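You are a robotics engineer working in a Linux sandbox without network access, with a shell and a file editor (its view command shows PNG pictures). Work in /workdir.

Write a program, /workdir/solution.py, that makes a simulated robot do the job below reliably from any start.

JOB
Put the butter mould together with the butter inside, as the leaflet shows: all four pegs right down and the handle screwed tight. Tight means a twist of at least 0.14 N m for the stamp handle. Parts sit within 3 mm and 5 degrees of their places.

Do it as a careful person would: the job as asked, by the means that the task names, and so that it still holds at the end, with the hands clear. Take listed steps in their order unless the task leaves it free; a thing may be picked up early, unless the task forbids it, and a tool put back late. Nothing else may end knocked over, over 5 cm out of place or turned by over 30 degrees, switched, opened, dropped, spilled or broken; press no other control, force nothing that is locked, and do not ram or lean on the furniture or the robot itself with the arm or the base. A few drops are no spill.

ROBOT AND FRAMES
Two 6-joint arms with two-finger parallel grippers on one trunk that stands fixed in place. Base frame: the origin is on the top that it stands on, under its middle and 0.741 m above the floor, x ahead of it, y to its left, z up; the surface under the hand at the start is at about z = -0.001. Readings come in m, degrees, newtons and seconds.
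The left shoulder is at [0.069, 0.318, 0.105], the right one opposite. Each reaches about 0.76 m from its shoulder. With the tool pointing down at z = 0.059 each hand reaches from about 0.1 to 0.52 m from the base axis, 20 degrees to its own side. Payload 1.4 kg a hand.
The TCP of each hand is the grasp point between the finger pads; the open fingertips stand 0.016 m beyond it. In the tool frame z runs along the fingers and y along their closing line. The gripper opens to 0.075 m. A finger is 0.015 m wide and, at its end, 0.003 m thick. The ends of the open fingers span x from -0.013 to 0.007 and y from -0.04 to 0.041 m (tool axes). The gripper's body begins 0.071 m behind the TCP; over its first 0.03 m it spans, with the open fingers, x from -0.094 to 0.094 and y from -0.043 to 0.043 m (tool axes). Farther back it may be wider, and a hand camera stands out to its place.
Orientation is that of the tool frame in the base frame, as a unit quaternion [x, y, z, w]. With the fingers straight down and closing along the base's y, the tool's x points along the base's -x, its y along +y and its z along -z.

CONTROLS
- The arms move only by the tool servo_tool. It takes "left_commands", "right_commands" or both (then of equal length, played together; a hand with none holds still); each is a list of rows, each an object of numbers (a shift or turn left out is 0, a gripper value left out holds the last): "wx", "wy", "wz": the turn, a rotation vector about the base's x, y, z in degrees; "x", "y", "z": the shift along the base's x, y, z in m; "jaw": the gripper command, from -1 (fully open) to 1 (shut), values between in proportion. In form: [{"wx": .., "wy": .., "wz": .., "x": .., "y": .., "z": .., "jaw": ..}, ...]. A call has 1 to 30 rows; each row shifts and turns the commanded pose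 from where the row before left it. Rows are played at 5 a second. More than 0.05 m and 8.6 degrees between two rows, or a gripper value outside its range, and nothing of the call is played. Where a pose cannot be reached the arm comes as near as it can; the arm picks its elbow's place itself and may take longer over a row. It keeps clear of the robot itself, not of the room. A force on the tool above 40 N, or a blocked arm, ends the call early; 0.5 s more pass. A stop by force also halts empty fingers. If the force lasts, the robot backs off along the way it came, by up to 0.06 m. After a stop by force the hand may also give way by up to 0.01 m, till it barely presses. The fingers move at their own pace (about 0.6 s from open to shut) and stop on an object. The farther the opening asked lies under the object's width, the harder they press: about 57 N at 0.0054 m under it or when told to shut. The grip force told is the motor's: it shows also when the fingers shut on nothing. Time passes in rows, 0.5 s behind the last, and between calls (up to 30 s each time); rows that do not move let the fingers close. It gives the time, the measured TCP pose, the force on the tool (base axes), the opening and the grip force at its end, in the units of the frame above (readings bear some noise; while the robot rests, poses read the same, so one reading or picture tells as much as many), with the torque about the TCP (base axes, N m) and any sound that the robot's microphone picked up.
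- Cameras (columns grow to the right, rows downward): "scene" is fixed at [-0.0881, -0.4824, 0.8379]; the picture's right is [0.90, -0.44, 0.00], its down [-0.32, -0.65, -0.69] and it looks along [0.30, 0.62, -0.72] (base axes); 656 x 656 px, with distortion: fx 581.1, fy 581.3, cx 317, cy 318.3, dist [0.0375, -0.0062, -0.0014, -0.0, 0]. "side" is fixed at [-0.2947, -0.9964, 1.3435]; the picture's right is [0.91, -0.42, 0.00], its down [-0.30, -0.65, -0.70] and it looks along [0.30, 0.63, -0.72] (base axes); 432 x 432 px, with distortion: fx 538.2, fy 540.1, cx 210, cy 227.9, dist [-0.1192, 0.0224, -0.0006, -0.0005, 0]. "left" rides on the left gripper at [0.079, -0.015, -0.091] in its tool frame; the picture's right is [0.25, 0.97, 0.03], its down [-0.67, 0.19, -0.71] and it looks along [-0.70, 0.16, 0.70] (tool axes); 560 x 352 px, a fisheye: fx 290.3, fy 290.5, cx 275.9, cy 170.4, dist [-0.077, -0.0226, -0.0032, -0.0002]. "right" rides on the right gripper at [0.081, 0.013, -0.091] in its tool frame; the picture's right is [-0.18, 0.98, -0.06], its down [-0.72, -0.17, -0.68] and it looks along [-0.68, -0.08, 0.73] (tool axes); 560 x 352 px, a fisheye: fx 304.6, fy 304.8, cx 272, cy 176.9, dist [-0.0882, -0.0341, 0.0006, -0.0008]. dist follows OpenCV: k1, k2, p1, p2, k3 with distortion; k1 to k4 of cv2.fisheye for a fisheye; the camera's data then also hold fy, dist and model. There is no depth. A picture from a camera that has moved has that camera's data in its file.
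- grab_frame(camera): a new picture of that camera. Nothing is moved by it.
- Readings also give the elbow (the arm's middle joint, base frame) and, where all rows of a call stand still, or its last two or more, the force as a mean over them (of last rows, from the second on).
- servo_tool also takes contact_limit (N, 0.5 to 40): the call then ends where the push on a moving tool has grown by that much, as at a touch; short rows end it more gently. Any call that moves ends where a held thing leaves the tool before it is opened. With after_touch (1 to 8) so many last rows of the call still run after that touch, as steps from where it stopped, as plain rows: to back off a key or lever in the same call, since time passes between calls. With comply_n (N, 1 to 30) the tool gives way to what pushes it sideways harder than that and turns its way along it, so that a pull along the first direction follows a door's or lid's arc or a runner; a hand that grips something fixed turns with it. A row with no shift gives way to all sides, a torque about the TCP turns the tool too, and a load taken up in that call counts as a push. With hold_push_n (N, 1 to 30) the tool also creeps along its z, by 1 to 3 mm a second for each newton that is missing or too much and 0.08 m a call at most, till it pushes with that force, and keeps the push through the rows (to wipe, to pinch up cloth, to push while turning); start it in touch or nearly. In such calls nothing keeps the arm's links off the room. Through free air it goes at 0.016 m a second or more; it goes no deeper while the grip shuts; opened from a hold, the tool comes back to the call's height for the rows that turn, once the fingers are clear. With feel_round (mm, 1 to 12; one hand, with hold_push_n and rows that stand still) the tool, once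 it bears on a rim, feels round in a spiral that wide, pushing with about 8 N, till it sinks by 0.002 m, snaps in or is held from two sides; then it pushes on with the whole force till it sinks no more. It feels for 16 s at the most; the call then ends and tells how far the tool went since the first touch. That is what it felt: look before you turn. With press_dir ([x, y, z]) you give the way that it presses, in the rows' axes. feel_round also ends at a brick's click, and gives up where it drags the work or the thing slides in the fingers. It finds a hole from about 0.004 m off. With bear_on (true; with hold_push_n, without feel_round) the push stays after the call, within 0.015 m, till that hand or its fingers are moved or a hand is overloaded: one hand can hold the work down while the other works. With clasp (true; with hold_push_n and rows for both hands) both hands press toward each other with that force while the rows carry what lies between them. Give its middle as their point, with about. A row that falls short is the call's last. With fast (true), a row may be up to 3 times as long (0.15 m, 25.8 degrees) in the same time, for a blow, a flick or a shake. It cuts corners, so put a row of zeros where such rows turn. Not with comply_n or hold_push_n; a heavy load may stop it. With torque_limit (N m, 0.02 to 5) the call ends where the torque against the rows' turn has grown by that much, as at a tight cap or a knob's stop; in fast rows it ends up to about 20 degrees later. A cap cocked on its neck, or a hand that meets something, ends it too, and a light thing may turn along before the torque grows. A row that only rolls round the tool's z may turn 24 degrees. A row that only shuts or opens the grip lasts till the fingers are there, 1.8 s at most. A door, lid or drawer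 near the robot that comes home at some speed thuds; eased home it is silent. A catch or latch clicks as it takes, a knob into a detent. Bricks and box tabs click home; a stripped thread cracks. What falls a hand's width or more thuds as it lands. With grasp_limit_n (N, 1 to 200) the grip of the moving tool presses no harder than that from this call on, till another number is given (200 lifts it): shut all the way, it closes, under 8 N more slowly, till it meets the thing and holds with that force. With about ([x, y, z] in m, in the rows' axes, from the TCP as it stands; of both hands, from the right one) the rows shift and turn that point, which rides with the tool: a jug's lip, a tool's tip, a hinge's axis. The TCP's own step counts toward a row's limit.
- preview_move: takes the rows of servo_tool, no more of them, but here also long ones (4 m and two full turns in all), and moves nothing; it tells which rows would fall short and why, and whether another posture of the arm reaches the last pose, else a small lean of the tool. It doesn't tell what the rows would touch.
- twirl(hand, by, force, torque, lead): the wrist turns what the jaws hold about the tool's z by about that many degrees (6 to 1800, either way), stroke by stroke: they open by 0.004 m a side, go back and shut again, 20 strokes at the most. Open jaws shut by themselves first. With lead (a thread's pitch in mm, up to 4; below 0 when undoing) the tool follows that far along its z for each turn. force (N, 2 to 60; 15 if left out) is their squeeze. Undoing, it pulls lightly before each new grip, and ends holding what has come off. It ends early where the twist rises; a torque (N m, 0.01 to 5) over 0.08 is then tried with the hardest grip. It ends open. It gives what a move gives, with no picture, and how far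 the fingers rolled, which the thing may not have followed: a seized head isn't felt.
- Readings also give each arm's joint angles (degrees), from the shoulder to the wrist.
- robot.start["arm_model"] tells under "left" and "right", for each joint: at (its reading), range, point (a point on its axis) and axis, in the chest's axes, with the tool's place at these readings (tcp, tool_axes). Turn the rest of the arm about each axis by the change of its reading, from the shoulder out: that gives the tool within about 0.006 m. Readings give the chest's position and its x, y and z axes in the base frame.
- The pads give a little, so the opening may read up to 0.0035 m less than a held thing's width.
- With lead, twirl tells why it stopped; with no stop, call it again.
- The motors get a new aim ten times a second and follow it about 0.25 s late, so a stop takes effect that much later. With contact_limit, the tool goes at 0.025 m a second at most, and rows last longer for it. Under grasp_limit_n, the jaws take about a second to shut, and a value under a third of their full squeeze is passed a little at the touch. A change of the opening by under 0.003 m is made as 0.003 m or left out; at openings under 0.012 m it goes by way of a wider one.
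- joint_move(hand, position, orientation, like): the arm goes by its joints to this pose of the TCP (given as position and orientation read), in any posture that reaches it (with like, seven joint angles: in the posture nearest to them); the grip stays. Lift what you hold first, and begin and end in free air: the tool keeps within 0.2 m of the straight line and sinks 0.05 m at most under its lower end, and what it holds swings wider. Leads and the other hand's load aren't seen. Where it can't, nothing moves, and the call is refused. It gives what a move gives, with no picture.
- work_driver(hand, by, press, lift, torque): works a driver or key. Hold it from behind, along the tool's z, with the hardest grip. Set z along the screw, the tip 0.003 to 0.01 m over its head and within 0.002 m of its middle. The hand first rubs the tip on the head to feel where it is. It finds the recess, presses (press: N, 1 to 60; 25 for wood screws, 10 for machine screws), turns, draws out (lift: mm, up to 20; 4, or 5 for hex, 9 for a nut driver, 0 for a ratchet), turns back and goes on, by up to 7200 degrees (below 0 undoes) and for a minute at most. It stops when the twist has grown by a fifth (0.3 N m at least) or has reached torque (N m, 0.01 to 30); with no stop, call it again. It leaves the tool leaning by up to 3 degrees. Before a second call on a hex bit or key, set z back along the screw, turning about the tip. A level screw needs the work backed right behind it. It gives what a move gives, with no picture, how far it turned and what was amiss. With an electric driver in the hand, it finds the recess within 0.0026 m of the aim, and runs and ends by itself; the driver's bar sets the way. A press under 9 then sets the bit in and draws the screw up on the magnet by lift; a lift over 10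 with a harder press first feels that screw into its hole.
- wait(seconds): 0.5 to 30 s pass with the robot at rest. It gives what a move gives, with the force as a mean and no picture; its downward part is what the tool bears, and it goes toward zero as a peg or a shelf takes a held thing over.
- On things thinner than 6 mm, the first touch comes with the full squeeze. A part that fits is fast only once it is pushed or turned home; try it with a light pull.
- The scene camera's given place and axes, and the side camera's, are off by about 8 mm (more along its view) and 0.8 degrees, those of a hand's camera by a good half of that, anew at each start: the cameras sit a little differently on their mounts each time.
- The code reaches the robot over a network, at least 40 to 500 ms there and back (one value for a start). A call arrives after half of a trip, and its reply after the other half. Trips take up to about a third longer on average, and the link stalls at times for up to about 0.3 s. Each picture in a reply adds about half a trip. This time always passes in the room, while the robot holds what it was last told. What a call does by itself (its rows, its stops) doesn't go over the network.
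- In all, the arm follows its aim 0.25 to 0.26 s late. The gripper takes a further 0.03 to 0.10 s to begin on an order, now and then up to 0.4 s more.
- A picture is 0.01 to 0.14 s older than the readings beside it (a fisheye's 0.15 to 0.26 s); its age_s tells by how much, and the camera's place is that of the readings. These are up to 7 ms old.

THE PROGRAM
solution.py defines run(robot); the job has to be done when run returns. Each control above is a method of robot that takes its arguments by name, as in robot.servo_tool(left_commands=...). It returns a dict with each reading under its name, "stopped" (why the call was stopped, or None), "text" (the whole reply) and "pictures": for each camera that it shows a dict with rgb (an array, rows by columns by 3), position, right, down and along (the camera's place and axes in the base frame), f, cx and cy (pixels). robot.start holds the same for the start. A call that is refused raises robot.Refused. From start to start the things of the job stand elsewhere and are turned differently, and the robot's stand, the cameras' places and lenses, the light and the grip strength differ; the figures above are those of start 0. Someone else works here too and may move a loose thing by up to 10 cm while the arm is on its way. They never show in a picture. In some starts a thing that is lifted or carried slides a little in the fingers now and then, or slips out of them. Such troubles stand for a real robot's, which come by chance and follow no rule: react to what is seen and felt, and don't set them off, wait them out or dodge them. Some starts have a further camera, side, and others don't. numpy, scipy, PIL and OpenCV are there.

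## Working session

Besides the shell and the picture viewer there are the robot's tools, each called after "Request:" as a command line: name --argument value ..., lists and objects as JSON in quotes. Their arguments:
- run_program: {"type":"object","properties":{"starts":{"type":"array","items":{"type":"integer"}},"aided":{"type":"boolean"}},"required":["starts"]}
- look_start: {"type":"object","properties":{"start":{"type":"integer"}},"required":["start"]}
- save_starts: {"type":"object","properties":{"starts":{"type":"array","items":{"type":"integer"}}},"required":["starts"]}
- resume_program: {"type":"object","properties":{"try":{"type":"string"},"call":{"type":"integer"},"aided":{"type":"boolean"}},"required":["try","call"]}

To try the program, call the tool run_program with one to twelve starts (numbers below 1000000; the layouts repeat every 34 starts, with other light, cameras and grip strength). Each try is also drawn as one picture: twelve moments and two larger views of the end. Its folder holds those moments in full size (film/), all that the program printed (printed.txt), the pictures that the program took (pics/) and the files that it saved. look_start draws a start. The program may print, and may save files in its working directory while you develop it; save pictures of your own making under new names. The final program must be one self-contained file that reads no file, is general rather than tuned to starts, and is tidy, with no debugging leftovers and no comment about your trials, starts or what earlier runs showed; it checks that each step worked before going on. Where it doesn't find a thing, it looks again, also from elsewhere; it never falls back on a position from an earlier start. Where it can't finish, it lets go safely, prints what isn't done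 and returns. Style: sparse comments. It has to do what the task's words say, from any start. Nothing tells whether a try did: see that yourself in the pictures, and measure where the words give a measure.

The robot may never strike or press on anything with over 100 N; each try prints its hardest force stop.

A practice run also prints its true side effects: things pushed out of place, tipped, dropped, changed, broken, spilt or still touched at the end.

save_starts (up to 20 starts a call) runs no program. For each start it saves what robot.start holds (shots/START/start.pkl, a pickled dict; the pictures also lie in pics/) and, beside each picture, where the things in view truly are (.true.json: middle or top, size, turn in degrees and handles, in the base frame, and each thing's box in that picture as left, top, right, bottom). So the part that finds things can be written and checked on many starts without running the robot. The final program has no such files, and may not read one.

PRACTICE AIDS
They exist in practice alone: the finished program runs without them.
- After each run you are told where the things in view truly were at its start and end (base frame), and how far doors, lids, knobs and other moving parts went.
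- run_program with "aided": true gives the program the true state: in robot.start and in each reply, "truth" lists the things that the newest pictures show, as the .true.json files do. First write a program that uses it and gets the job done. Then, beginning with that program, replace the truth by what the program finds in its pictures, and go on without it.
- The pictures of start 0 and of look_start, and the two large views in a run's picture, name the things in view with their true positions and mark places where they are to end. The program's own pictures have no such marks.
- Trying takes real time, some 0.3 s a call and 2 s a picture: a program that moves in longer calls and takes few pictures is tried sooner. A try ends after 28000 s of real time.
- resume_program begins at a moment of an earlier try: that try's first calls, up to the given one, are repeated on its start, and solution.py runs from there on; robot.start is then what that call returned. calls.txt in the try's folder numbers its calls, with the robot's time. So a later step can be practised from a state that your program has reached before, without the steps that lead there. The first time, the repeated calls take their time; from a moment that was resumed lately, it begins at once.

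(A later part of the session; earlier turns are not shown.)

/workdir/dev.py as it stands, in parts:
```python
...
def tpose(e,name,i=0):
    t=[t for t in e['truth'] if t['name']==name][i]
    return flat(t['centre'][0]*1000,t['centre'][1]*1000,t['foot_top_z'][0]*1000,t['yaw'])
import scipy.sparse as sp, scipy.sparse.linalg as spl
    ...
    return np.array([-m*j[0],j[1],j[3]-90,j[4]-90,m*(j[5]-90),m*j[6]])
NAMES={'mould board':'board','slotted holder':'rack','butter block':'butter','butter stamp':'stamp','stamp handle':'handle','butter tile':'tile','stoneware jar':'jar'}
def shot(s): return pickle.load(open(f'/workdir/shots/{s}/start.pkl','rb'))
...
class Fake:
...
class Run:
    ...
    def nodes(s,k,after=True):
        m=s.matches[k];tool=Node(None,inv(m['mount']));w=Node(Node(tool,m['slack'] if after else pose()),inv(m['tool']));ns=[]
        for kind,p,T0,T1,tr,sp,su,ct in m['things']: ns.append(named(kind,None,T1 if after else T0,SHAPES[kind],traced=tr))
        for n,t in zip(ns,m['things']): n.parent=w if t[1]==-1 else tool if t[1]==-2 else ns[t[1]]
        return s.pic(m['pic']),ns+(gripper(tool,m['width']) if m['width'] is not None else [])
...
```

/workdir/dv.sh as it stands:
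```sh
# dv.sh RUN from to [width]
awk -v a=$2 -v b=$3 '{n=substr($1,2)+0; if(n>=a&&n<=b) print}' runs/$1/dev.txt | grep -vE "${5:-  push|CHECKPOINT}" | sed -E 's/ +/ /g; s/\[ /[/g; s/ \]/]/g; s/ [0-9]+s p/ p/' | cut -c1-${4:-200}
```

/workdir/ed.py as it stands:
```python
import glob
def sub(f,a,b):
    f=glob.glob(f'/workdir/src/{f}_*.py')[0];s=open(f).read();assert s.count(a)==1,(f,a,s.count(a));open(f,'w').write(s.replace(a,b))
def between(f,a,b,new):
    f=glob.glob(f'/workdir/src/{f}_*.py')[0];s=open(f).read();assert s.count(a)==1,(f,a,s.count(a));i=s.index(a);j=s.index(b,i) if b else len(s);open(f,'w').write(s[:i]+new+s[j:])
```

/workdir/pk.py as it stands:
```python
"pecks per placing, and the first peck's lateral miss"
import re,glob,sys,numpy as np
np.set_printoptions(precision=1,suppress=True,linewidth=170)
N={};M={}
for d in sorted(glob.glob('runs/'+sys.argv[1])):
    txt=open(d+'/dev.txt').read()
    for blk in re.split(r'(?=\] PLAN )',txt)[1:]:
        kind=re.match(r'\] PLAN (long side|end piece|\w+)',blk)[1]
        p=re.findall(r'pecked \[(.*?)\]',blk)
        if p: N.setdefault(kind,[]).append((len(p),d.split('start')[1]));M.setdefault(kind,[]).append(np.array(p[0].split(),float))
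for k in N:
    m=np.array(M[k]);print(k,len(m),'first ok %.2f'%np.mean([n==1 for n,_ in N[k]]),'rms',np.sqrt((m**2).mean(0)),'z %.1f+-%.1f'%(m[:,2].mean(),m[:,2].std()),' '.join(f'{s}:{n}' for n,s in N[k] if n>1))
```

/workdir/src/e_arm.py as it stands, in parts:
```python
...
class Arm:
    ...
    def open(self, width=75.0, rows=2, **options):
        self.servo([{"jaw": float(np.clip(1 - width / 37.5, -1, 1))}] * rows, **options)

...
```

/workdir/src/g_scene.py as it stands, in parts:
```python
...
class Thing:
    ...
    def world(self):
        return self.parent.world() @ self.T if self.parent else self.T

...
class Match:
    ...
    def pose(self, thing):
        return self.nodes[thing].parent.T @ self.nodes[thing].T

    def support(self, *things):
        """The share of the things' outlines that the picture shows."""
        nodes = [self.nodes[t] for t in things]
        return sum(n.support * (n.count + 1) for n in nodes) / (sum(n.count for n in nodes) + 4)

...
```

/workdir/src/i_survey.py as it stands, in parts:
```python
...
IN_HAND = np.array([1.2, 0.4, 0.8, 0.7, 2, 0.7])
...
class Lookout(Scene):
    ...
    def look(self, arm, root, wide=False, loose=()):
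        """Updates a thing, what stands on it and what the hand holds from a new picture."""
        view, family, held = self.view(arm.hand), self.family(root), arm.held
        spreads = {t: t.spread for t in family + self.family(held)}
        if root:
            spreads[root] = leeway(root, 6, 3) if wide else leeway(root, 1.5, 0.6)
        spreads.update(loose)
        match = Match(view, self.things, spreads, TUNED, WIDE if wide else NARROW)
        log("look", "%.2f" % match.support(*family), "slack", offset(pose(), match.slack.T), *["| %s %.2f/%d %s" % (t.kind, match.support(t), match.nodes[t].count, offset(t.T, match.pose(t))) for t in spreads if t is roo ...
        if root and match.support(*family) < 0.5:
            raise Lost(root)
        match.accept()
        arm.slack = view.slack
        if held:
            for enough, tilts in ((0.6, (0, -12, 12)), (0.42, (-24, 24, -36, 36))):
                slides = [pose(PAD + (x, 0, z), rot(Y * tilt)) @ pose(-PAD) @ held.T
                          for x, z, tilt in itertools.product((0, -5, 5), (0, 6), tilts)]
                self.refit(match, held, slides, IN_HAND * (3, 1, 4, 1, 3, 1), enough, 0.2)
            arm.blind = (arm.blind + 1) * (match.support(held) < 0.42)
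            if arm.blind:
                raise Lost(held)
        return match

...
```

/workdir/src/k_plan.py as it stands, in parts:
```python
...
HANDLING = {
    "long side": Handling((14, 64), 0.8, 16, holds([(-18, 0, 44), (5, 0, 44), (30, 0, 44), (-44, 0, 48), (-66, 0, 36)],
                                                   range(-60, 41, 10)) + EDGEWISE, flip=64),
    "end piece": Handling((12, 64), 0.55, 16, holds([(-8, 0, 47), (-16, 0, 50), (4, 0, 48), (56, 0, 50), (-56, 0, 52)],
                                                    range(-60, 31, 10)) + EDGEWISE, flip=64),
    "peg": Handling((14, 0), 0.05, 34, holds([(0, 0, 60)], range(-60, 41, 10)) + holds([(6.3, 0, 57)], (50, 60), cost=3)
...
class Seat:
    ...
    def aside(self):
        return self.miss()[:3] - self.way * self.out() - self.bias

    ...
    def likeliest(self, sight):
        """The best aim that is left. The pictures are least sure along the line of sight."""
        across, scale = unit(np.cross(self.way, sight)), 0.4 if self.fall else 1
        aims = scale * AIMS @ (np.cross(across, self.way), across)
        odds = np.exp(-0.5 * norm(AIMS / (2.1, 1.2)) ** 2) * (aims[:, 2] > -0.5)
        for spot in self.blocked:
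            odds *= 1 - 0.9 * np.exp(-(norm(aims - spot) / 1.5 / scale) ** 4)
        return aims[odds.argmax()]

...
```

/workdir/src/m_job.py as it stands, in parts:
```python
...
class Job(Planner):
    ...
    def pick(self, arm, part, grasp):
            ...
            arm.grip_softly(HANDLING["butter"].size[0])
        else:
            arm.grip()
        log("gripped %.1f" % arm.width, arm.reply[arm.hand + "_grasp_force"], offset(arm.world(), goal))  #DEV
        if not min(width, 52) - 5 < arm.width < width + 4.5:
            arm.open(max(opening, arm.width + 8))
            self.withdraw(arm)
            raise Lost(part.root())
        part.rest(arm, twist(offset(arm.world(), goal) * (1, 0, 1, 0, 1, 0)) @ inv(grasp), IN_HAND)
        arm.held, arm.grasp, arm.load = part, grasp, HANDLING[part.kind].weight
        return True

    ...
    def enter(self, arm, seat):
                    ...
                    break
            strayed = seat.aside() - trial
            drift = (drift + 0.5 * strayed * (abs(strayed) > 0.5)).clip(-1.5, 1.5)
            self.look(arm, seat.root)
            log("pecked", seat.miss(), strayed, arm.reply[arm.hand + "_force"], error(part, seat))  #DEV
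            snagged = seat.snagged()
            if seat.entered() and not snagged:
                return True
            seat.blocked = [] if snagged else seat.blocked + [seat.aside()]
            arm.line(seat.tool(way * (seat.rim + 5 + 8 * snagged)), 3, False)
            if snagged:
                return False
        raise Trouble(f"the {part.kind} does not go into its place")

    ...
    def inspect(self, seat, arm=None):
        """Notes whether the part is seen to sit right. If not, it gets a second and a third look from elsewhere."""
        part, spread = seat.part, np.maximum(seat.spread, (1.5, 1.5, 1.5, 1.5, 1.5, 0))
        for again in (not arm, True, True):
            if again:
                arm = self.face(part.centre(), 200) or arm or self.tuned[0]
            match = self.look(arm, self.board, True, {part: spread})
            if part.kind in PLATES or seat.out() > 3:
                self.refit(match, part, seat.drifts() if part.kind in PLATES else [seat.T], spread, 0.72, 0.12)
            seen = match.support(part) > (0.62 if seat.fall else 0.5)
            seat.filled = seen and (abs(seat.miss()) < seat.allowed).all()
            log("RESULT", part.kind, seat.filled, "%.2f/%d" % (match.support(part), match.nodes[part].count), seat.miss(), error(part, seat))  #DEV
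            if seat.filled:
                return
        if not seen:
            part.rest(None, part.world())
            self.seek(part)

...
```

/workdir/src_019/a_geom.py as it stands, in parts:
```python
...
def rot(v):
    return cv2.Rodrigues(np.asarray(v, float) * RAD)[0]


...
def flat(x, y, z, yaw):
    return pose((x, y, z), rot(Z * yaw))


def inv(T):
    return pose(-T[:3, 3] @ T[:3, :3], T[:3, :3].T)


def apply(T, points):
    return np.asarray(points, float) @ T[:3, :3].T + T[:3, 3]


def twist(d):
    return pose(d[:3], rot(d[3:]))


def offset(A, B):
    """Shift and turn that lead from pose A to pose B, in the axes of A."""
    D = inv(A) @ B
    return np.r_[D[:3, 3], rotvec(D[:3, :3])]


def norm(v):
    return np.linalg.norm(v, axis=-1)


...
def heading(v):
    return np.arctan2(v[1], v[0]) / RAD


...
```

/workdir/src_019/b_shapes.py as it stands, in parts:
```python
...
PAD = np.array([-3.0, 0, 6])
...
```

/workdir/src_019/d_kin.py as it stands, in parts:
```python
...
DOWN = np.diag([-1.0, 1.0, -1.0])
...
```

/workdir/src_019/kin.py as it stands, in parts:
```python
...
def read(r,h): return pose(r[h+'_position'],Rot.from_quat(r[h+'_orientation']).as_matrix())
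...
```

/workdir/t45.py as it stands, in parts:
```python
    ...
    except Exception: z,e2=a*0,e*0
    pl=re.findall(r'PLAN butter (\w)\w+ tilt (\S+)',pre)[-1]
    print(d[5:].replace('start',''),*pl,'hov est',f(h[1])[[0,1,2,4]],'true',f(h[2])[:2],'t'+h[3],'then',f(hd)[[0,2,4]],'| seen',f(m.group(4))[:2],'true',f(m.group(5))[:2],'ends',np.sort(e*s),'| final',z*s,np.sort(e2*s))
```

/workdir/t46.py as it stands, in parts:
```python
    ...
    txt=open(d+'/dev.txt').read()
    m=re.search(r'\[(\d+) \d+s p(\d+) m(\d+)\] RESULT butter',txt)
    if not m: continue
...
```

```bash
cd /workdir && python - <<'E'
from dev import *
job=Job(Fake(shot(0)));h=HANDLING['handle']
for a in job.arms: print([(t,round((pose((0,0,36),rot(-Y*t)@DOWN)@pose(-PAD)@a.mount)[2,3])) for t in (65,70,75,80,85)],PAD)
E
sh dv.sh 019_start4 255 430 190 | grep -E "PLAN|pecked|TROUBLE|gripped|RESULT|CREEP|TAKEN" | sed -E 's/\[[-0-9., ]*,[^]]*\] //' | cut -c1-170
```

```text
[(65, 3), (70, -8), (75, -18), (80, -28), (85, -37)] [-3.  0.  6.]
[(65, 1), (70, -9), (75, -20), (80, -30), (85, -39)] [-3.  0.  6.]
[258 p72 m216] RESULT peg True 0.77/35 [0.7 0.5 0.3 -0. -1. 0.] true [-76.4 -36.6 68.] t0 err [-0.3 -0.3 -0.3]
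[258 p72 m216] PLAN peg left tilt -10 cost 2.3 direct
[270 p74 m218] gripped 12.6 56.7 [0.6 -0.2 -1.3 -0. -0.2 0.]
[281 p78 m258] pecked [3. -1.1 29.6 -0.8 -0.8 -3.2] [-2.4 -0.3 0.] true [-76.9 35.5 97.] t3 err [-2.3 -0.5 -0.5]
[288 p80 m296] pecked [5.5 0.6 29.8 0.9 -3.4 -3.4] [-0.7 -0.3 0.] true [-75.9 35.7 97.] t4 err [-2.7 -0.8 -0.8]
[300 p82 m334] pecked [3.5 -0.5 29.5 0. -0.1 -5.5] [-1.8 -0.6 0.] true [-76.6 34.5 97.] t2 err [-3.2 -1.2 -0.5]
[312 p84 m354] pecked [2.7 1. 29.6 1.1 0.6 -7.] [-0.4 -0.2 0.] true [-76.9 35.5 97.] t2 err [-2.8 -1.2 -0.6]
[322 p86 m392] pecked [1.7 0. 29.4 -0. 1.3 -6.8] [-1.5 0. 0.] true [-77.1 36.4 97.] t2 err [-2. 0.1 -0.4]
[328 p88 m412] pecked [4.2 1.6 29.6 1.4 -1.6 -4.] [-0.1 -0.2 0.] true [-77.1 36.4 97.] t4 err [-3.1 -0.6 -0.5]
[337 p90 m450] pecked [3.7 -0.7 29.5 0.3 0.1 -6.4] [-0.6 -0.3 0.] true [-75.6 34.7 97.] t3 err [-2.1 -0.6 -0.5]
[338 p90 m450] TROUBLE the peg does not go into its place
[348 p94 m490] pecked [-2.1 -0.3 29.8 -0.2 3.9 -5.6] [-2. -0.7 0.] true [-77.8 35.2 97.] t2 err [-0.4 -0.5 -0.7]
[354 p96 m528] pecked [5.6 1.6 29.7 2. -3.6 -4.5] [-1.4 -0.4 0.] true [-78.1 36.2 97.] t6 err [-3.8 -0.5 -0.6]
[362 p98 m530] pecked [2. 0.2 29.7 -0.3 0.3 -6.4] [-0.7 -0.3 0.] true [-78.1 36.2 97.] t3 err [-2.2 -0.2 -0.7]
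[368 p100 m550] pecked [5. 0.9 29.5 1.5 -1.4 -4.7] [-1. -0.4 0.] true [-77.8 35.2 97.] t3 err [-3.7 -1. -0.5]
[376 p102 m570] pecked [4.2 1.4 29.4 0.9 -0.6 -7.7] [-0.5 -0.4 0.] true [-78.1 36.2 97.] t2 err [-3.4 -0.8 -0.4]
[385 p104 m572] pecked [-2. -0.1 29.5 -0.6 3.6 -8.2] [-0.7 0.1 0.] true [-79. 35.9 97.] t2 err [-1.2 -0.1 -0.4]
[399 p106 m574] pecked [5.8 2.6 29.9 1.6 -4.7 -7.] [-1.4 0.1 0.] true [-78.3 37.2 97.] t6 err [-2.2 -0.7 -0.8]
[400 p106 m574] TROUBLE the peg does not go into its place
[410 p110 m596] pecked [-0.4 0.9 21.5 2.4 -0.6 -8.1] [0.4 0.9 0.] true [-79.3 36.9 88.] t1 err [-1.7 0.7 -1.4]
[418 p111 m597] RESULT peg True 0.74/31 [0.3 0.7 -0.1 0. -0.3 0.] true [-79. 35.9 68.] t0 err [-1.9 -0.3 0.1]
[418 p111 m597] PLAN peg left tilt -0 cost 1.4 direct
[430 p113 m599] gripped 12.6 57.7 [0.1 -0.4 -0.5 0.6 -0.6 0.3]
```

```bash
cd /workdir && sh dv.sh 019_start4 270 301 190 | cut -c1-190 | grep -v "^.*push"; cat show.py; python show.py 019_start4 2 1.3 m220 m221 m240 m278
```

```text
[270 p74 m218] gripped 12.6 56.7 [0.6 -0.2 -1.3 -0. -0.2 0.]
[273 p75 m219] look 0.89 slack [0.1 -0. -0.3 -0. -0.1 0.] | board 0.89/151 [-1. -0.4 -0. 0. -0. 0.] | peg 0.77/26 [0.3 0.3 0. 0.2 0. -0.]
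[275 p76 m220] look 0.87 slack [0.1 -0. -1. -0. 0.1 0.] | board 0.83/140 [0.1 -0. 0. 0. 0. -0.1] | peg 0.65/27 [-0.6 -0.6 -0.1 -0.4 0.5 0.]
[277 p77 m221] look 0.88 slack [0.1 0.1 -0.1 -0. 0. -0.] | board 0.91/125 [-0.1 0.1 0. 0. 0. 0.] | peg 0.45/29 [-4.5 0.8 0.4 0.5 3.8 0.]
[277 p77 m239] slide? peg 0.45 -> 0.60 [5.5 -0.2 0.1 -0.2 -4.7 0.] 
[277 p77 m239] settled [-3.6 -0.5 33.3 -0.2 3. -2.4] true [-75.6 34.7 100.] t1 err [1.4 -1. -1.3]
[279 p77 m239] settled [-0.3 -0.5 33.1 -1.2 0.7 -3.] [0. 0. 0.]
[281 p78 m240] look 0.87 slack [0.6 -0.6 0.4 -0.6 -1.2 0.] | board 0.89/118 [-0.7 -0.6 -0. 0. -0. 0.] | peg 0.44/28 [3.5 -0.9 -0.1 -0.6 -3. -0.]
[281 p78 m258] slide? peg 0.44 -> 0.59 [-8.1 0.1 -4.9 -0.1 11.3 0.1] 
[281 p78 m258] pecked [3. -1.1 29.6 -0.8 -0.8 -3.2] [-2.4 -0.3 0.] [-2.7, 1.4, 5.4] true [-76.9 35.5 97.] t3 err [-2.3 -0.5 -0.5]
[283 p79 m259] look 0.88 slack [-0.7 0.3 0.4 0.2 1. 0.] | board 0.86/121 [0.6 0.3 -0. -0. 0. -0.1] | peg 0.53/32 [-2.5 -0.1 -0. -0. 2.3 -0.]
[283 p79 m277] slide? peg 0.53 -> 0.57 [-0.1 -0.4 0.5 -0.2 -0.2 0.] 
[283 p79 m277] settled [-3.6 -1. 34.9 0.1 1.2 -0.] true [-77.8 35.2 102.] t3 err [0.4 -0.1 -0.9]
[286 p79 m277] settled [1.3 -0.4 32.9 -0.5 -0. -3.5] [0. 0. 0.]
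[288 p80 m278] look 0.82 slack [0.4 -0.2 0. -0.2 -0.9 -0.1] | board 0.83/116 [-0.4 -0.2 -0. 0. -0. 0.3] | peg 0.50/26 [5.1 0.7 0.2 0.5 -4.6 0.]
[288 p80 m296] slide? peg 0.50 -> 0.65 [0.5 0.3 -2.4 0.1 1. -0.] 
[288 p80 m296] pecked [5.5 0.6 29.8 0.9 -3.4 -3.4] [-0.7 -0.3 0.] [-3.7, 1.6, 4.5] true [-75.9 35.7 97.] t4 err [-2.7 -0.8 -0.8]
[292 p81 m297] look 0.87 slack [-0.4 0.5 0.1 0.4 0.8 0.1] | board 0.88/159 [0.4 0.4 -0. -0. 0. -0.2] | peg 0.53/32 [-2.8 -0.3 0.1 -0.2 2.5 -0.]
[292 p81 m315] slide? peg 0.53 -> 0.61 [0.6 0.2 -2.2 0.1 1. 0.] 
[292 p81 m315] settled [-3. -1. 33.6 0.1 1.3 -2.8] true [-77.6 34.2 101.] t1 err [-0.5 -0.7 -0.6]
[298 p81 m315] settled [1.1 -0.8 33.8 -0.9 0.3 -5.1] [0. 0. 0.]
[300 p82 m316] look 0.87 slack [1. -0.7 -0.2 -0.5 -1. -0.] | board 0.92/147 [-1. -0.6 -0. 0. -0. 0.1] | peg 0.45/27 [2.3 -0.3 -0.1 -0.3 -1.9 0.]
[300 p82 m334] slide? peg 0.45 -> 0.60 [1.4 -0.2 2.5 -0.1 -2.9 0.] 
[300 p82 m334] pecked [3.5 -0.5 29.5 0. -0.1 -5.5] [-1.8 -0.6 0.] [-3.0, 1.8, 6.1] true [-76.6 34.5 97.] t2 err [-3.2 -1.2 -0.5]
"""show.py RUN cols scale [crop=x,y,w,h] ids: mN match after, bN match before, pN plain picture"""
from dev import *
r=Run(sys.argv[1]);k=float(sys.argv[3]);ims=[];crop=None;ids=[]
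for a in sys.argv[4:]:
    if a.startswith('crop'): crop=[int(float(v)*k) for v in a[5:].split(',')];continue
    p,ns=(r.pic(int(a[1:])),[]) if a[0]=='p' else r.nodes(int(a[1:]),a[0]=='m')
    im=draw(p,ns,k,4)
    if p.fisheye: im=im[::-1,::-1]
    if crop: im=im[crop[1]:crop[1]+crop[3],crop[0]:crop[0]+crop[2]]
    ims.append(im);ids.append(a)
mont(ims,int(sys.argv[2]),'/workdir/pics/m.png',flip=False,labels=ids)
```

View /workdir/pics/m.png

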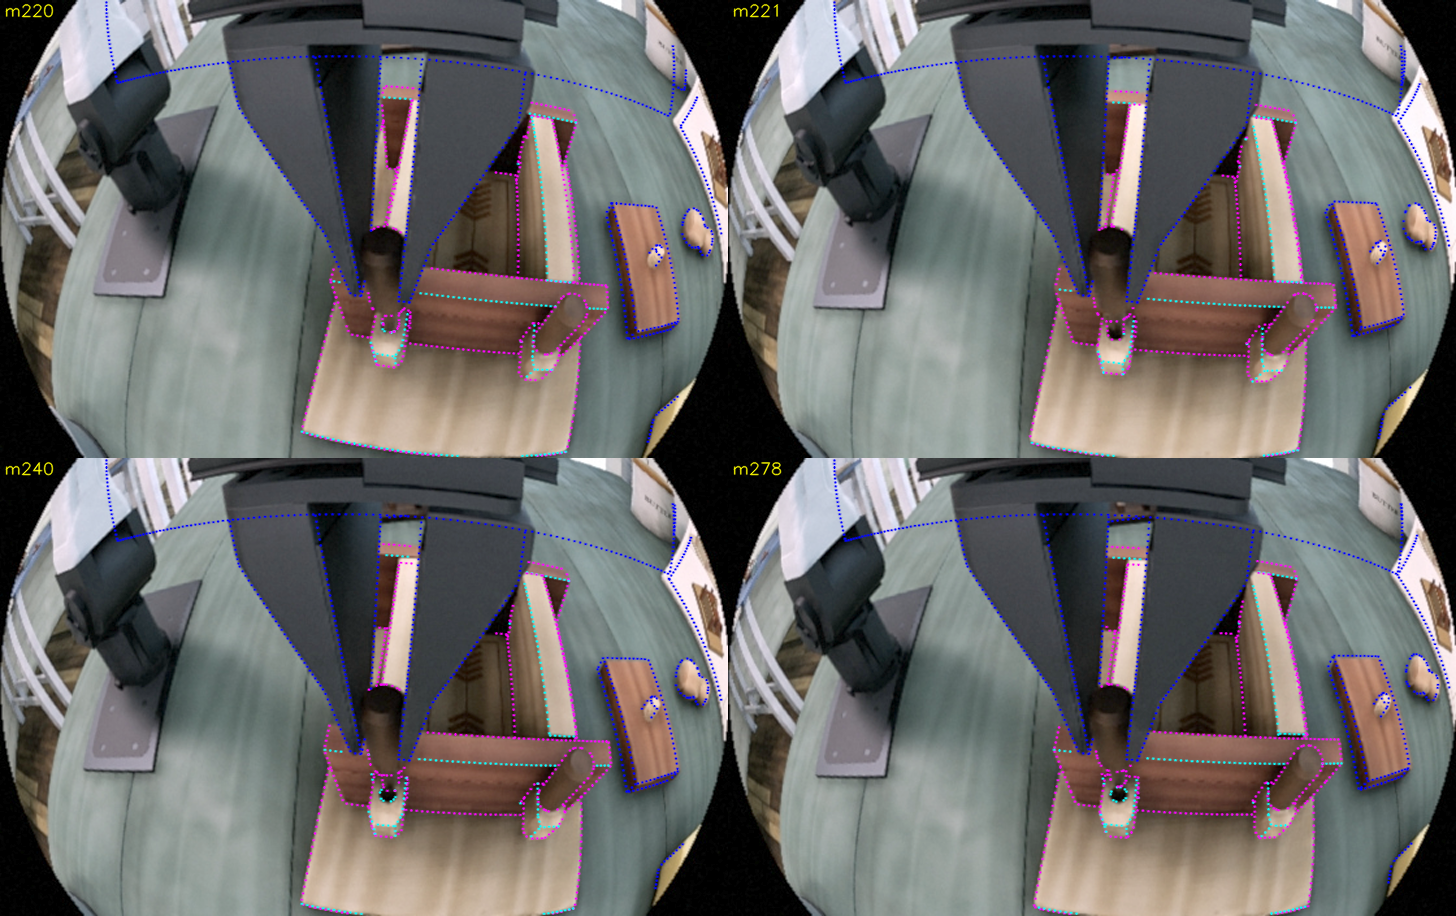

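```bash
cd /workdir && cat > edit9.py <<'E'
from ed import *
sub('m','seat.blocked + [seat.aside()]','seat.blocked + [trial + strayed, seat.aside()]')
sub('k','odds *= 1 - 0.9 * np.exp','odds *= 1 - 0.7 * np.exp')
E
python edit9.py; sh dv.sh 019_start8 283 330 190 CHECKP | cut -c1-190 | sed -E 's/\[[-0-9., ]*,[^]]*\]//'; python pk.py '019*' | tail -14
```

```text
[285 p77 m233] look 0.90 slack [-0.1 -0. 0.5 -0.1 0.1 -0.] | board 0.89/170 [-0.6 -0.2 -0. -0. -0. -0.1] | peg 0.83/19 [0.1 2.4 0.5 1.2 0.1 -0.]
[285 p77 m233] RESULT peg True 0.83/19 [-0.3 1.9 0.5 1.2 0.1 -0.] true [-74.1 37.9 68.] t0 err [1.3 0.9 -0.5]
[285 p77 m233] PLAN peg left tilt -0 cost 1.0 direct
[288 p78 m234] look 0.95 slack [0.1 0.1 -0.6 0.1 -0.3 0.] | peg holder 0.93/144 [1.3 1.1 0. -0. 0. -0.]
[288 p78 m234] part 0.88/29 err [5. -0.4 -0.]
[290 p79 m235] look 0.97 slack [-0.3 0.1 -0.6 -0. -0.2 -0.] | peg holder 0.96/152 [0.1 -0.3 0. -0. -0. 0.]
[290 p79 m235] part 0.90/35 err [4.8 -0.6 -0.]
[298 p79 m235] gripped 12.3 51.5 [0.9 0.5 2.5 -0.6 0. 0.2]
[302 p80 m236] look 0.88 slack [-0. 0.1 -0.1 -0.3 -0.1 -0.] | board 0.93/147 [-0.5 -2.3 -0. -0. 0. -0.1] | peg 0.82/30 [0.6 -0.5 -0.2 -0.3 -0.5 -0.]
[304 p81 m237] look 0.85 slack [-0. -0.5 -0.3 -0.2 -0. 0.] | board 0.89/154 [-0. 0.5 0. -0. -0. 0.1] | peg 0.71/31 [0.3 0.2 0.1 0.1 -0.1 0.]
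[307 p82 m238] look 0.88 slack [0.4 -0. -0.5 -0. 0. 0.] | board 0.83/121 [0.4 0. 0. -0. -0. -0.] | peg 0.54/33 [-1.1 -0.4 -0. -0.4 0.9 0.]
[307 p82 m256] slide? peg 0.54 -> 0.75 [-10.9 -0.6 -4.7 -0.4 13.1 0.1] TAKEN
[307 p82 m256] settled [-12.5 -1.8 29.7 0.7 15. -2.4] true [76.1 -38. 102.] t1 err [4.5 0.9 5.4]
[311 p82 m256] settled [-0.5 -0.7 31.9 -1. 0.2 -0.7] [0. 0. 0.]
[313 p83 m257] look 0.81 slack [0.4 -0.3 0.5 0. -0.1 0.] | board 0.85/151 [0.5 0.3 -0. 0. 0. 0.1] | peg 0.68/21 [-0.6 -0.3 -0.2 -0.2 0.4 0.]
[313 p83 m257] pecked [1.2 -0.1 23.2 0.4 -0.5 -0.7] [0.3 1. 0.]  true [77.2 -36.1 97.] t15 err [3.4 0.7 5.8]
[314 p83 m257] push [-0.6 -1.4 -6.3 -0.5 0. 0.3] [0. 0. 1. -1.2 -0.4 0.] 
[314 p83 m257] pushed [2.9 -0.8 21. 0.2 -0.9 -0.7]
[316 p83 m257] push [1.8 -2.2 -2.2 -0.6 -0.6 0.1] [0. 0. 0.3 -0.9 0. 0.] 
[317 p83 m257] push [1.5 -2. -1.9 -0.6 -0.5 0.1] [0. 0. 0.3 -1.6 0. 0.] 
[318 p83 m257] push [0.4 -2.3 -2.8 -0.7 -0.3 0.1] [0. 0. 0.7 -2.4 -0.4 0.] 
[319 p83 m257] push [0.7 -2.5 -0.2 -0.7 -0.3 0.2] [0. 0. 0.7 -2.7 -0.8 0.] 
[320 p83 m257] push [0.3 -2.4 -1.1 -0.6 -0. -0.1] [0. 0. 0.7 -3. -1.2 0.] 
[320 p83 m257] pushed [5.2 0.2 -1.4 0. -0.6 0.1]
[325 p84 m258] look 0.83 slack [0. 0. -0.2 -0. 0.1 -0.] | board 0.85/173 [-0. -0.2 0. -0. -0. 0.] | peg 0.31/25 [-5.1 -0.9 -0.2 -0.2 -0.4 0.]
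[325 p84 m258] RESULT peg False 0.31/25 [1.4 0.3 -0.2 -0.2 -0.4 0.] true [124.2 -38.6 27.] t90 err [50.9 -2.2 -40.8]
[327 p85 m259] look 0.86 slack [0.3 -0. -0.4 -0.2 0.1 -0.1] | board 0.91/229 [0.4 0.4 0. -0. 0. -0.3] | peg 0.30/19 [-0.7 0.2 0.4 0.7 0.8 -0.]
[327 p85 m259] RESULT peg False 0.30/19 [0.7 0.5 0.2 0.5 0.4 -0.] true [124.2 -38.6 27.] t90 err [47.8 -2.2 -41.2]
[329 p86 m260] look 0.85 slack [0.3 0.2 -0.4 -0. 0. -0.] | board 0.84/217 [-1.1 -0.8 -0. 0. -0. 0.] | peg 0.52/21 [-0. -3.2 0.4 -0.7 0.5 -0.]
[329 p86 m260] RESULT peg False 0.52/21 [0.7 -2.7 0.6 -0.1 0.9 -0.] true [124.2 -38.6 27.] t90 err [50. 0.7 -41.6]
[329 p86 m260] PLAN peg left tilt -0 cost 0.1 direct
long side 24 first ok 0.79 rms [1.3 0.9 6.7 0.4 0.5 0.2] z 6.2+-2.6 20:2 24:2 3:2 7:4 9:2
end piece 24 first ok 0.96 rms [30.2  1.   1.4  0.4  0.4  0.4] z 0.9+-1.1 24:2
peg 49 first ok 0.86 rms [ 1.4  0.7 24.2  2.2  1.7  3.6] z 24.1+-2.3 1:3 2:2 26:2 26:2 3:3 3:2 4:15
butter 10 first ok 0.90 rms [ 0.9  1.9 42.3  2.5  2.9  0.6] z 42.2+-2.9 20:4
stamp 10 first ok 1.00 rms [1.6 0.5 3.3 2.5 3.1 0.8] z 3.2+-1.0 
handle 11 first ok 0.91 rms [1.8 3.4 2.9 1.9 1.7 3.2] z 1.7+-2.3 20:4
```

```bash
cd /workdir && grep -A1 -E "slide\? .*TAKEN" runs/01[689]*/dev.txt | grep -v "^--" | sed -E 's/runs\///; s/\/dev.txt.//; s/ +/ /g; s/\[[-0-9., ]*,[^]]*\]//; s/ [0-9]+s p[0-9]+//; s/_start/_/' | cut -c1-160 | paste - - | sed -E 's/\t[^]]*\]/ |/' | cut -c1-230; python show.py 019_start8 4 3 crop=220,130,150,170 m237 m238 m256 p82
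```

```text
019_17[112 m191] slide? long side 0.54 -> 0.83 [ 5. -0.2 1.6 -0.3 -1.8 -0.4] TAKEN | CHECKPOINT held
019_17[475 m294] slide? stamp 0.69 -> 0.86 [-2.2 1.1 -3.1 1.6 6.3 1.4] TAKEN | RESULT stamp True 0.86/112 [-0.3 0.5 0.9 1.4 -0.2 -0.3] true [-1.7 1.4 90. ] t0 err [-1.4 1.3 -1. ]
019_2[341 m322] slide? peg 0.46 -> 0.68 [-1.3 -0.3 -1.5 -0.2 0. 0. ] TAKEN | pecked [-6.2 -1.9 29.3 -0.9 0.8 0.4] [ 1.4 -0. 0. ]  true [ 74.1 -37.2 98. ] t1 err [3. 0.8 0.7]
019_20[457 m338] slide? butter 0.39 -> 0.79 [-9.2 -0.1 -0.3 -0.6 20.1 -0.2] TAKEN | pecked [-12.9 4.2 38. 3.4 18.8 0.7] [0.3 3.4 0. ]  true [-8.1 0.3 87. ] t25 err [-2.3 -2.6 -1.8]
019_20[472 m361] slide? butter 0.56 -> 0.82 [-0.2 0.1 0.9 -0.7 0.4 0. ] TAKEN | hover [-1.9 2.1 35.8 1. 6.2 0.5] true [-7. -0.6 79. ] t33 err [-7.5 -2.4 -8.6]
019_20[495 m385] slide? butter 0.53 -> 0.84 [-1.2 -0.7 5.5 0.1 -3. 1.4] TAKEN | hover [-4.8 0.1 43.6 -0.7 -1.6 1. ] true [-3.2 1.7 90. ] t12 err [ 2.3 1.4 -5.6]
019_26[319 m266] slide? peg 0.57 -> 0.77 [-0.8 -0.8 -3.7 -0.4 -2.4 0. ] TAKEN | settled [-2. -0.9 28.6 0.2 -2.3 4.3] true [ 73.1 -36.9 99. ] t1 err [1.8 0.7 2.4]
019_8[307 m256] slide? peg 0.54 -> 0.75 [-10.9 -0.6 -4.7 -0.4 13.1 0.1] TAKEN | settled [-12.5 -1.8 29.7 0.7 15. -2.4] true [ 76.1 -38. 102. ] t1 err [4.5 0.9 5.4]
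```

View /workdir/pics/m.png

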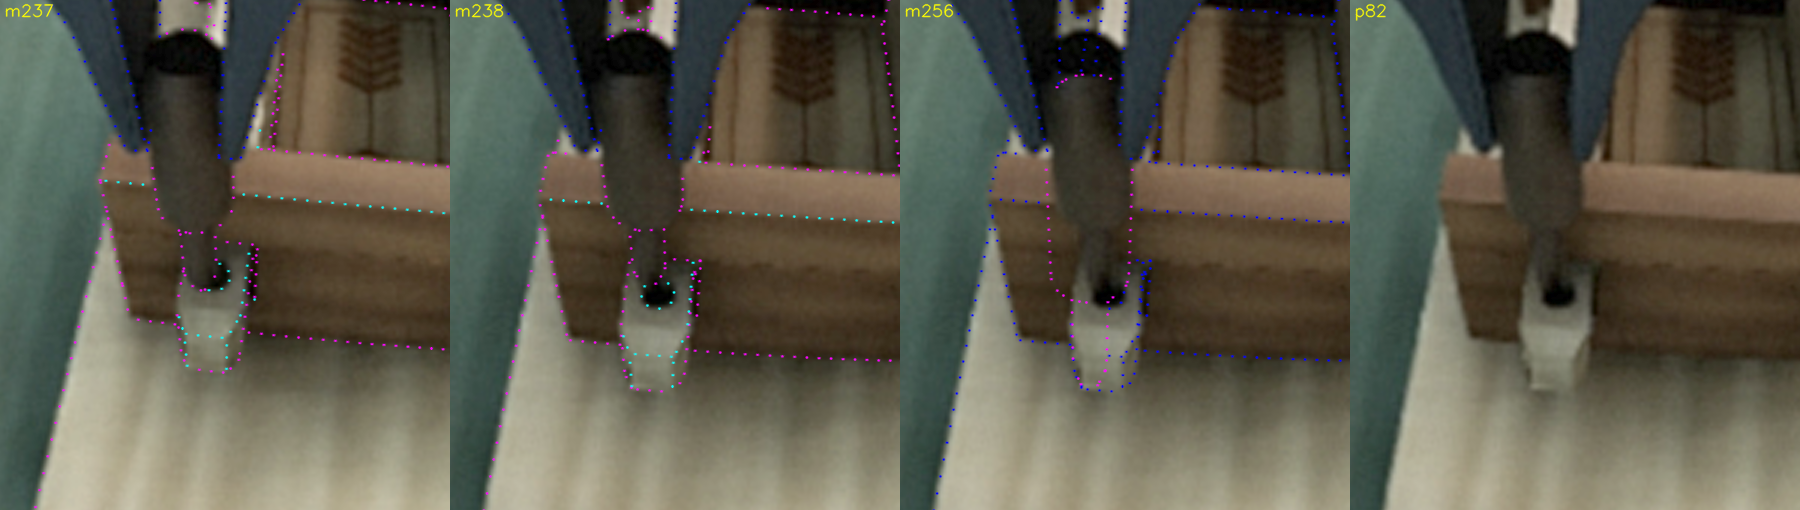

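```bash
cd /workdir && python - <<'E'
import glob,re,numpy as np,collections
from dev import *
S=collections.defaultdict(list);R=[]
for f in glob.glob('runs/01[689]*/dev.txt'):
    t=open(f).read()
    for k,ok,s,c,rest in re.findall(r'RESULT ([a-z ]+) (True|False) (\S+)/(\d+) (.*)',t):
        m=re.search(r'err \[(.*)\]',rest)
        if m: S[k,norm(np.array(m.group(1).split(),float))<9].append(float(s))
    if '019' in f:
        r=Run(f[5:-8])
        for k in re.findall(r'm(\d+)\] CREEP',t):
            R+=[(round(x[6]*(x[7]+1)/(x[7]+4),2),x[7]) for x in r.matches[int(k)]['things'] if x[0]=='peg' and x[4]]
for k in sorted(S): print(k,len(S[k]),sorted(S[k])[:14] if k[1] else sorted(S[k])[-10:])
print(len(R),[(float(a),b) for a,b in sorted(R)[:25]])
E
```

```text
('butter', np.True_) 21 [0.66, 0.77, 0.79, 0.82, 0.88, 0.88, 0.88, 0.91, 0.91, 0.91, 0.92, 0.92, 0.92, 0.92]
('end piece', np.True_) 124 [0.72, 0.73, 0.75, 0.75, 0.75, 0.75, 0.75, 0.76, 0.76, 0.76, 0.76, 0.77, 0.77, 0.77]
('handle', np.False_) 6 [0.1, 0.14, 0.19, 0.19, 0.2, 0.43]
('handle', np.True_) 25 [0.66, 0.74, 0.77, 0.78, 0.79, 0.8, 0.81, 0.82, 0.83, 0.84, 0.84, 0.84, 0.85, 0.86]
('long side', np.True_) 63 [0.65, 0.68, 0.71, 0.73, 0.73, 0.74, 0.74, 0.75, 0.75, 0.75, 0.76, 0.78, 0.78, 0.78]
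('peg', np.False_) 13 [0.29, 0.3, 0.31, 0.33, 0.43, 0.45, 0.52, 0.69, 0.7, 0.78]
('peg', np.True_) 117 [0.62, 0.63, 0.65, 0.65, 0.66, 0.66, 0.67, 0.68, 0.68, 0.68, 0.69, 0.69, 0.69, 0.69]
('stamp', np.True_) 74 [0.68, 0.7, 0.71, 0.73, 0.74, 0.74, 0.76, 0.78, 0.78, 0.79, 0.8, 0.81, 0.81, 0.82]
256 [(0.0, 0), (0.0, 0), (0.0, 0), (0.0, 0), (0.0, 0), (0.0, 0), (0.0, 0), (0.0, 0), (0.0, 0), (0.0, 0), (0.0, 0), (0.0, 0), (0.0, 0), (0.0, 0), (0.0, 0), (0.0, 1), (0.0, 1), (0.0, 2), (0.2, 1), (0.33, 2), (0.33, 2), (0.4, 6), (0.43, 3), (0.5, 4), (0.5, 6)]
```

```bash
cd /workdir && cat > edit9.py <<'E'
from ed import *
sub('i','''IN_HAND * (3, 1, 4, 1, 3, 1), enough, 0.2)''','''IN_HAND * (3, 1, 4, 1, 3, 1), enough, 0.17 + 5 / (match.nodes[held].count + 5))''')
sub('m','''        part.rest(arm, twist(offset(arm.world(), goal) * (1, 0, 1, 0, 1, 0)) @ inv(grasp), IN_HAND)
''','''        spread = IN_HAND * (0.6 if part.kind == "peg" else 1)
        part.rest(arm, twist(offset(arm.world(), goal) * (1, 0, 1, 0, 1, 0)) @ inv(grasp), spread)
''')
sub('m','''(1.5, 1.5, 1.5, 1.5, 1.5, 0))
''','''(1.5, 1.5, 1.5, 1.5, 1.5, 0))
        supports = []
''')
sub('m','''            seen = match.support(part) > (0.62 if seat.fall else 0.5)
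''','''            supports.append(match.support(part))
            seen = np.mean(supports) > (0.62 if seat.fall else 0.56)
''')
E
python edit9.py; sh dv.sh 019_start4 560 1200 200 | grep -E "PLAN|pecked|TROUBLE|RESULT|CREEP|TAKEN|stroke|VERD|hover" | sed -E 's/\[[-0-9., ]*,[^]]*\] //' | awk '!/stroke/||++n%4==0' | cut -c1-170 | tail -32
```

```text
[584 p148 m644] pecked [-1.6 0.2 2.7 3.3 -1.7 0.1] [-0.2 0.3 0.] true [1.9 0.5 91.] t4 err [4. 1.2 -1.8]
[590 p149 m645] RESULT stamp True 0.92/105 [1.1 -0.5 1.1 -0.2 -0.8 0.2] true [2.9 0.7 90.] t0 err [2. 1.1 -1.2]
[590 p149 m645] PLAN handle left tilt -40 cost 2.6 direct
[609 p155 m651] pecked [-0.5 -1.4 2.9 0.8 -0.3 3.8] [2. -1.1 0.] true [5.6 -1.7 125.] t0 err [2.4 0.2 -3.7]
[615 p156 m652] RESULT handle False 0.91/51 [-0.5 -0.1 3.2 -0.3 0.1 0.] true [5.3 -0.7 125.] t0 err [2.5 1. -4.]
[617 p157 m653] RESULT handle True 0.66/52 [-0.3 0.3 1.1 0. -0.1 -0.] true [5.3 -0.7 125.] t0 err [1.8 0.7 -1.8]
[652 p162 m658] stroke 35 True 0.08 -0.7 [-0.7 0.1 74.2] err [-3.4 2.5 -2.1]
[687 p166 m662] stroke 35 True 0.1 -4.8 [-0.9 0.3 74.1] err [-4.1 2.4 -1.9]
[730 p170 m666] RESULT stamp True 0.68/87 [0.4 -0.8 -0.4 -1. 0. -3.2] true [1. 0.2 90.] t0 err [0.6 0.8 0.3]
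[738 p173 m669] hover [0.6 0.3 4. 0.1 0.1 0.7] true [0. 0. 93.] t0 err [-0.6 -0.2 -1.2]
[739 p173 m669] hovered [0.1 -0. 2.4 0.5 0.2 0.4]
[745 p174 m670] RESULT stamp True 0.90/82 [0.8 -0.4 0.5 -1. 0.1 0.4] true [1. 0.2 90.] t0 err [0.2 0.3 -0.6]
[747 p175 m671] RESULT stamp True 0.89/60 [0.4 -1.2 -0.4 -0.7 -0.3 0.5] true [1. 0.2 90.] t0 err [0.6 1.3 0.3]
[749 p176 m672] CREEP [1. 1. -0.6 2.1] ['[', '0.7'] ['[', '1.2'] ['[-61.8', '0.'] ['[63.1', '-0.8']
[751 p177 m673] CREEP [1.3 1. -0.7 2.1] ['[', '0.7'] ['[', '1.2'] ['[-61.8', '0.'] ['[63.1', '-0.8']
[753 p178 m674] CREEP [1. 0.6 -0.7 1.8] ['[', '0.7'] ['[', '1.2'] ['[-61.8', '0.'] ['[63.1', '-0.8']
[753 p178 m674] PLAN end piece left tilt -0 cost 4.2 direct
[768 p181 m677] RESULT end piece True 0.88/53 [1.2 -0.8 0.4 0.2 0.1 -0.1] true [61.8 -0. 52.] t0 err [-0.4 0.9 -0.5]
[770 p182 m678] CREEP [1.5 1.3 -0.3 1.5] ['[', '0.7'] ['[', '1.2'] ['[-61.8', '0.'] ['[61.8', '-0.']
[772 p183 m679] CREEP [1.1 1.3 -0.3 1.6] ['[', '0.7'] ['[', '1.2'] ['[-61.8', '0.'] ['[61.8', '-0.']
[774 p184 m680] CREEP [0.7 0.5 -0.9 1.1] ['[', '0.7'] ['[', '1.2'] ['[-61.8', '0.'] ['[61.8', '-0.']
[776 p185 m680] VERDICT side 1.1/0, side 1.3/0, piece 0.8/0, piece 0.8/0, peg 0.4/0, peg 1.5/0, peg 0.8/0, peg 0.5/0, block 3.2/2, stamp 1.0/1, handle 1.0/0
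```

```bash
cd /workdir && cat > t49.py <<'E'
from dev import *
import re
np.set_printoptions(precision=1)
f=lambda s:np.array(s.strip('[]').split(),float)
for kind in ('butter','stamp'):
  A=[]
  for d in sorted(glob.glob('runs/'+sys.argv[1])):
    txt=open(d+'/dev.txt').read()
    m=re.search(r'p(\d+) m(\d+)\] RESULT '+kind+r' True \S+ (\[.*?\])',txt)
    if not m: continue
    r=Run(d[5:]);p=int(m.group(1));k=[i for i,M in enumerate(r.matches) if M['pic']==p][0];M=r.matches[k]
    B=[t for t in M['things'] if t[0]=='board'][0]
    pic,ns=r.nodes(k);nB=[n for n in ns if getattr(n,'name','')=='board'][0];cam=inv(nB.seen())[:3,3]
    T=r.pics[p]['truth'];tb=[u for u in T if u['name']=={'butter':'butter block','stamp':'butter stamp'}[kind]];tB=[u for u in T if u['name']=='mould board']
    yaw=tB[0]['yaw']+180*round((heading(B[3][:,0])-tB[0]['yaw'])/180)
    tr=apply(inv(flat(tB[0]['centre'][0]*1000,tB[0]['centre'][1]*1000,tB[0]['foot_top_z'][0]*1000,yaw)),np.array(tb[0]['centre'])*1000)
    s=np.sign(cam[0]);pl=re.findall('PLAN '+kind+r' (\w)\w+ tilt (\S+)',txt[:m.start()])[-1]
    A.append(tr[:2]*s);print(d[5:].replace('start',''),''.join(pl),tr[:2]*s,end='; ')
  print('\n',kind,np.mean(A,0),np.std(A,0))
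E
python t49.py '01[689]*' | sed -E 's/ +/ /g; s/\[ /[/g'
```

```text
019_1 l10 [1.9 -1.2]; 019_17 l10 [2. -0.4]; 019_2 l10 [-1.9 -1.2]; 019_20 l10 [1. 0.1]; 019_24 l10 [0.4 -0.9]; 019_26 r10 [2.1 0.7]; 019_3 r20 [3. 0.5]; 019_4 l20 [2.9 0.7]; 019_8 l10 [1. -0.1]; 019_9 l10 [2. -0.1]; 
 butter [1.4 -0.2] [1.3 0.7]
019_1 l-0 [1.9 -1.2]; 019_17 l-0 [1.7 -1.4]; 019_2 l20 [-0.9 -1.1]; 019_20 l20 [1.9 1.2]; 019_24 l10 [0. -0.]; 019_26 r10 [-1. 0.2]; 019_3 l-0 [0. 0.]; 019_4 l-0 [-2.9 -0.7]; 019_8 l-0 [-0. -0.]; Traceback (most recent call last):
  File "/workdir/t49.py", line 15, in <module>
    yaw=tB[0]['yaw']+180*round((heading(B[3][:,0])-tB[0]['yaw'])/180)
        ~~^^^
IndexError: list index out of range
```

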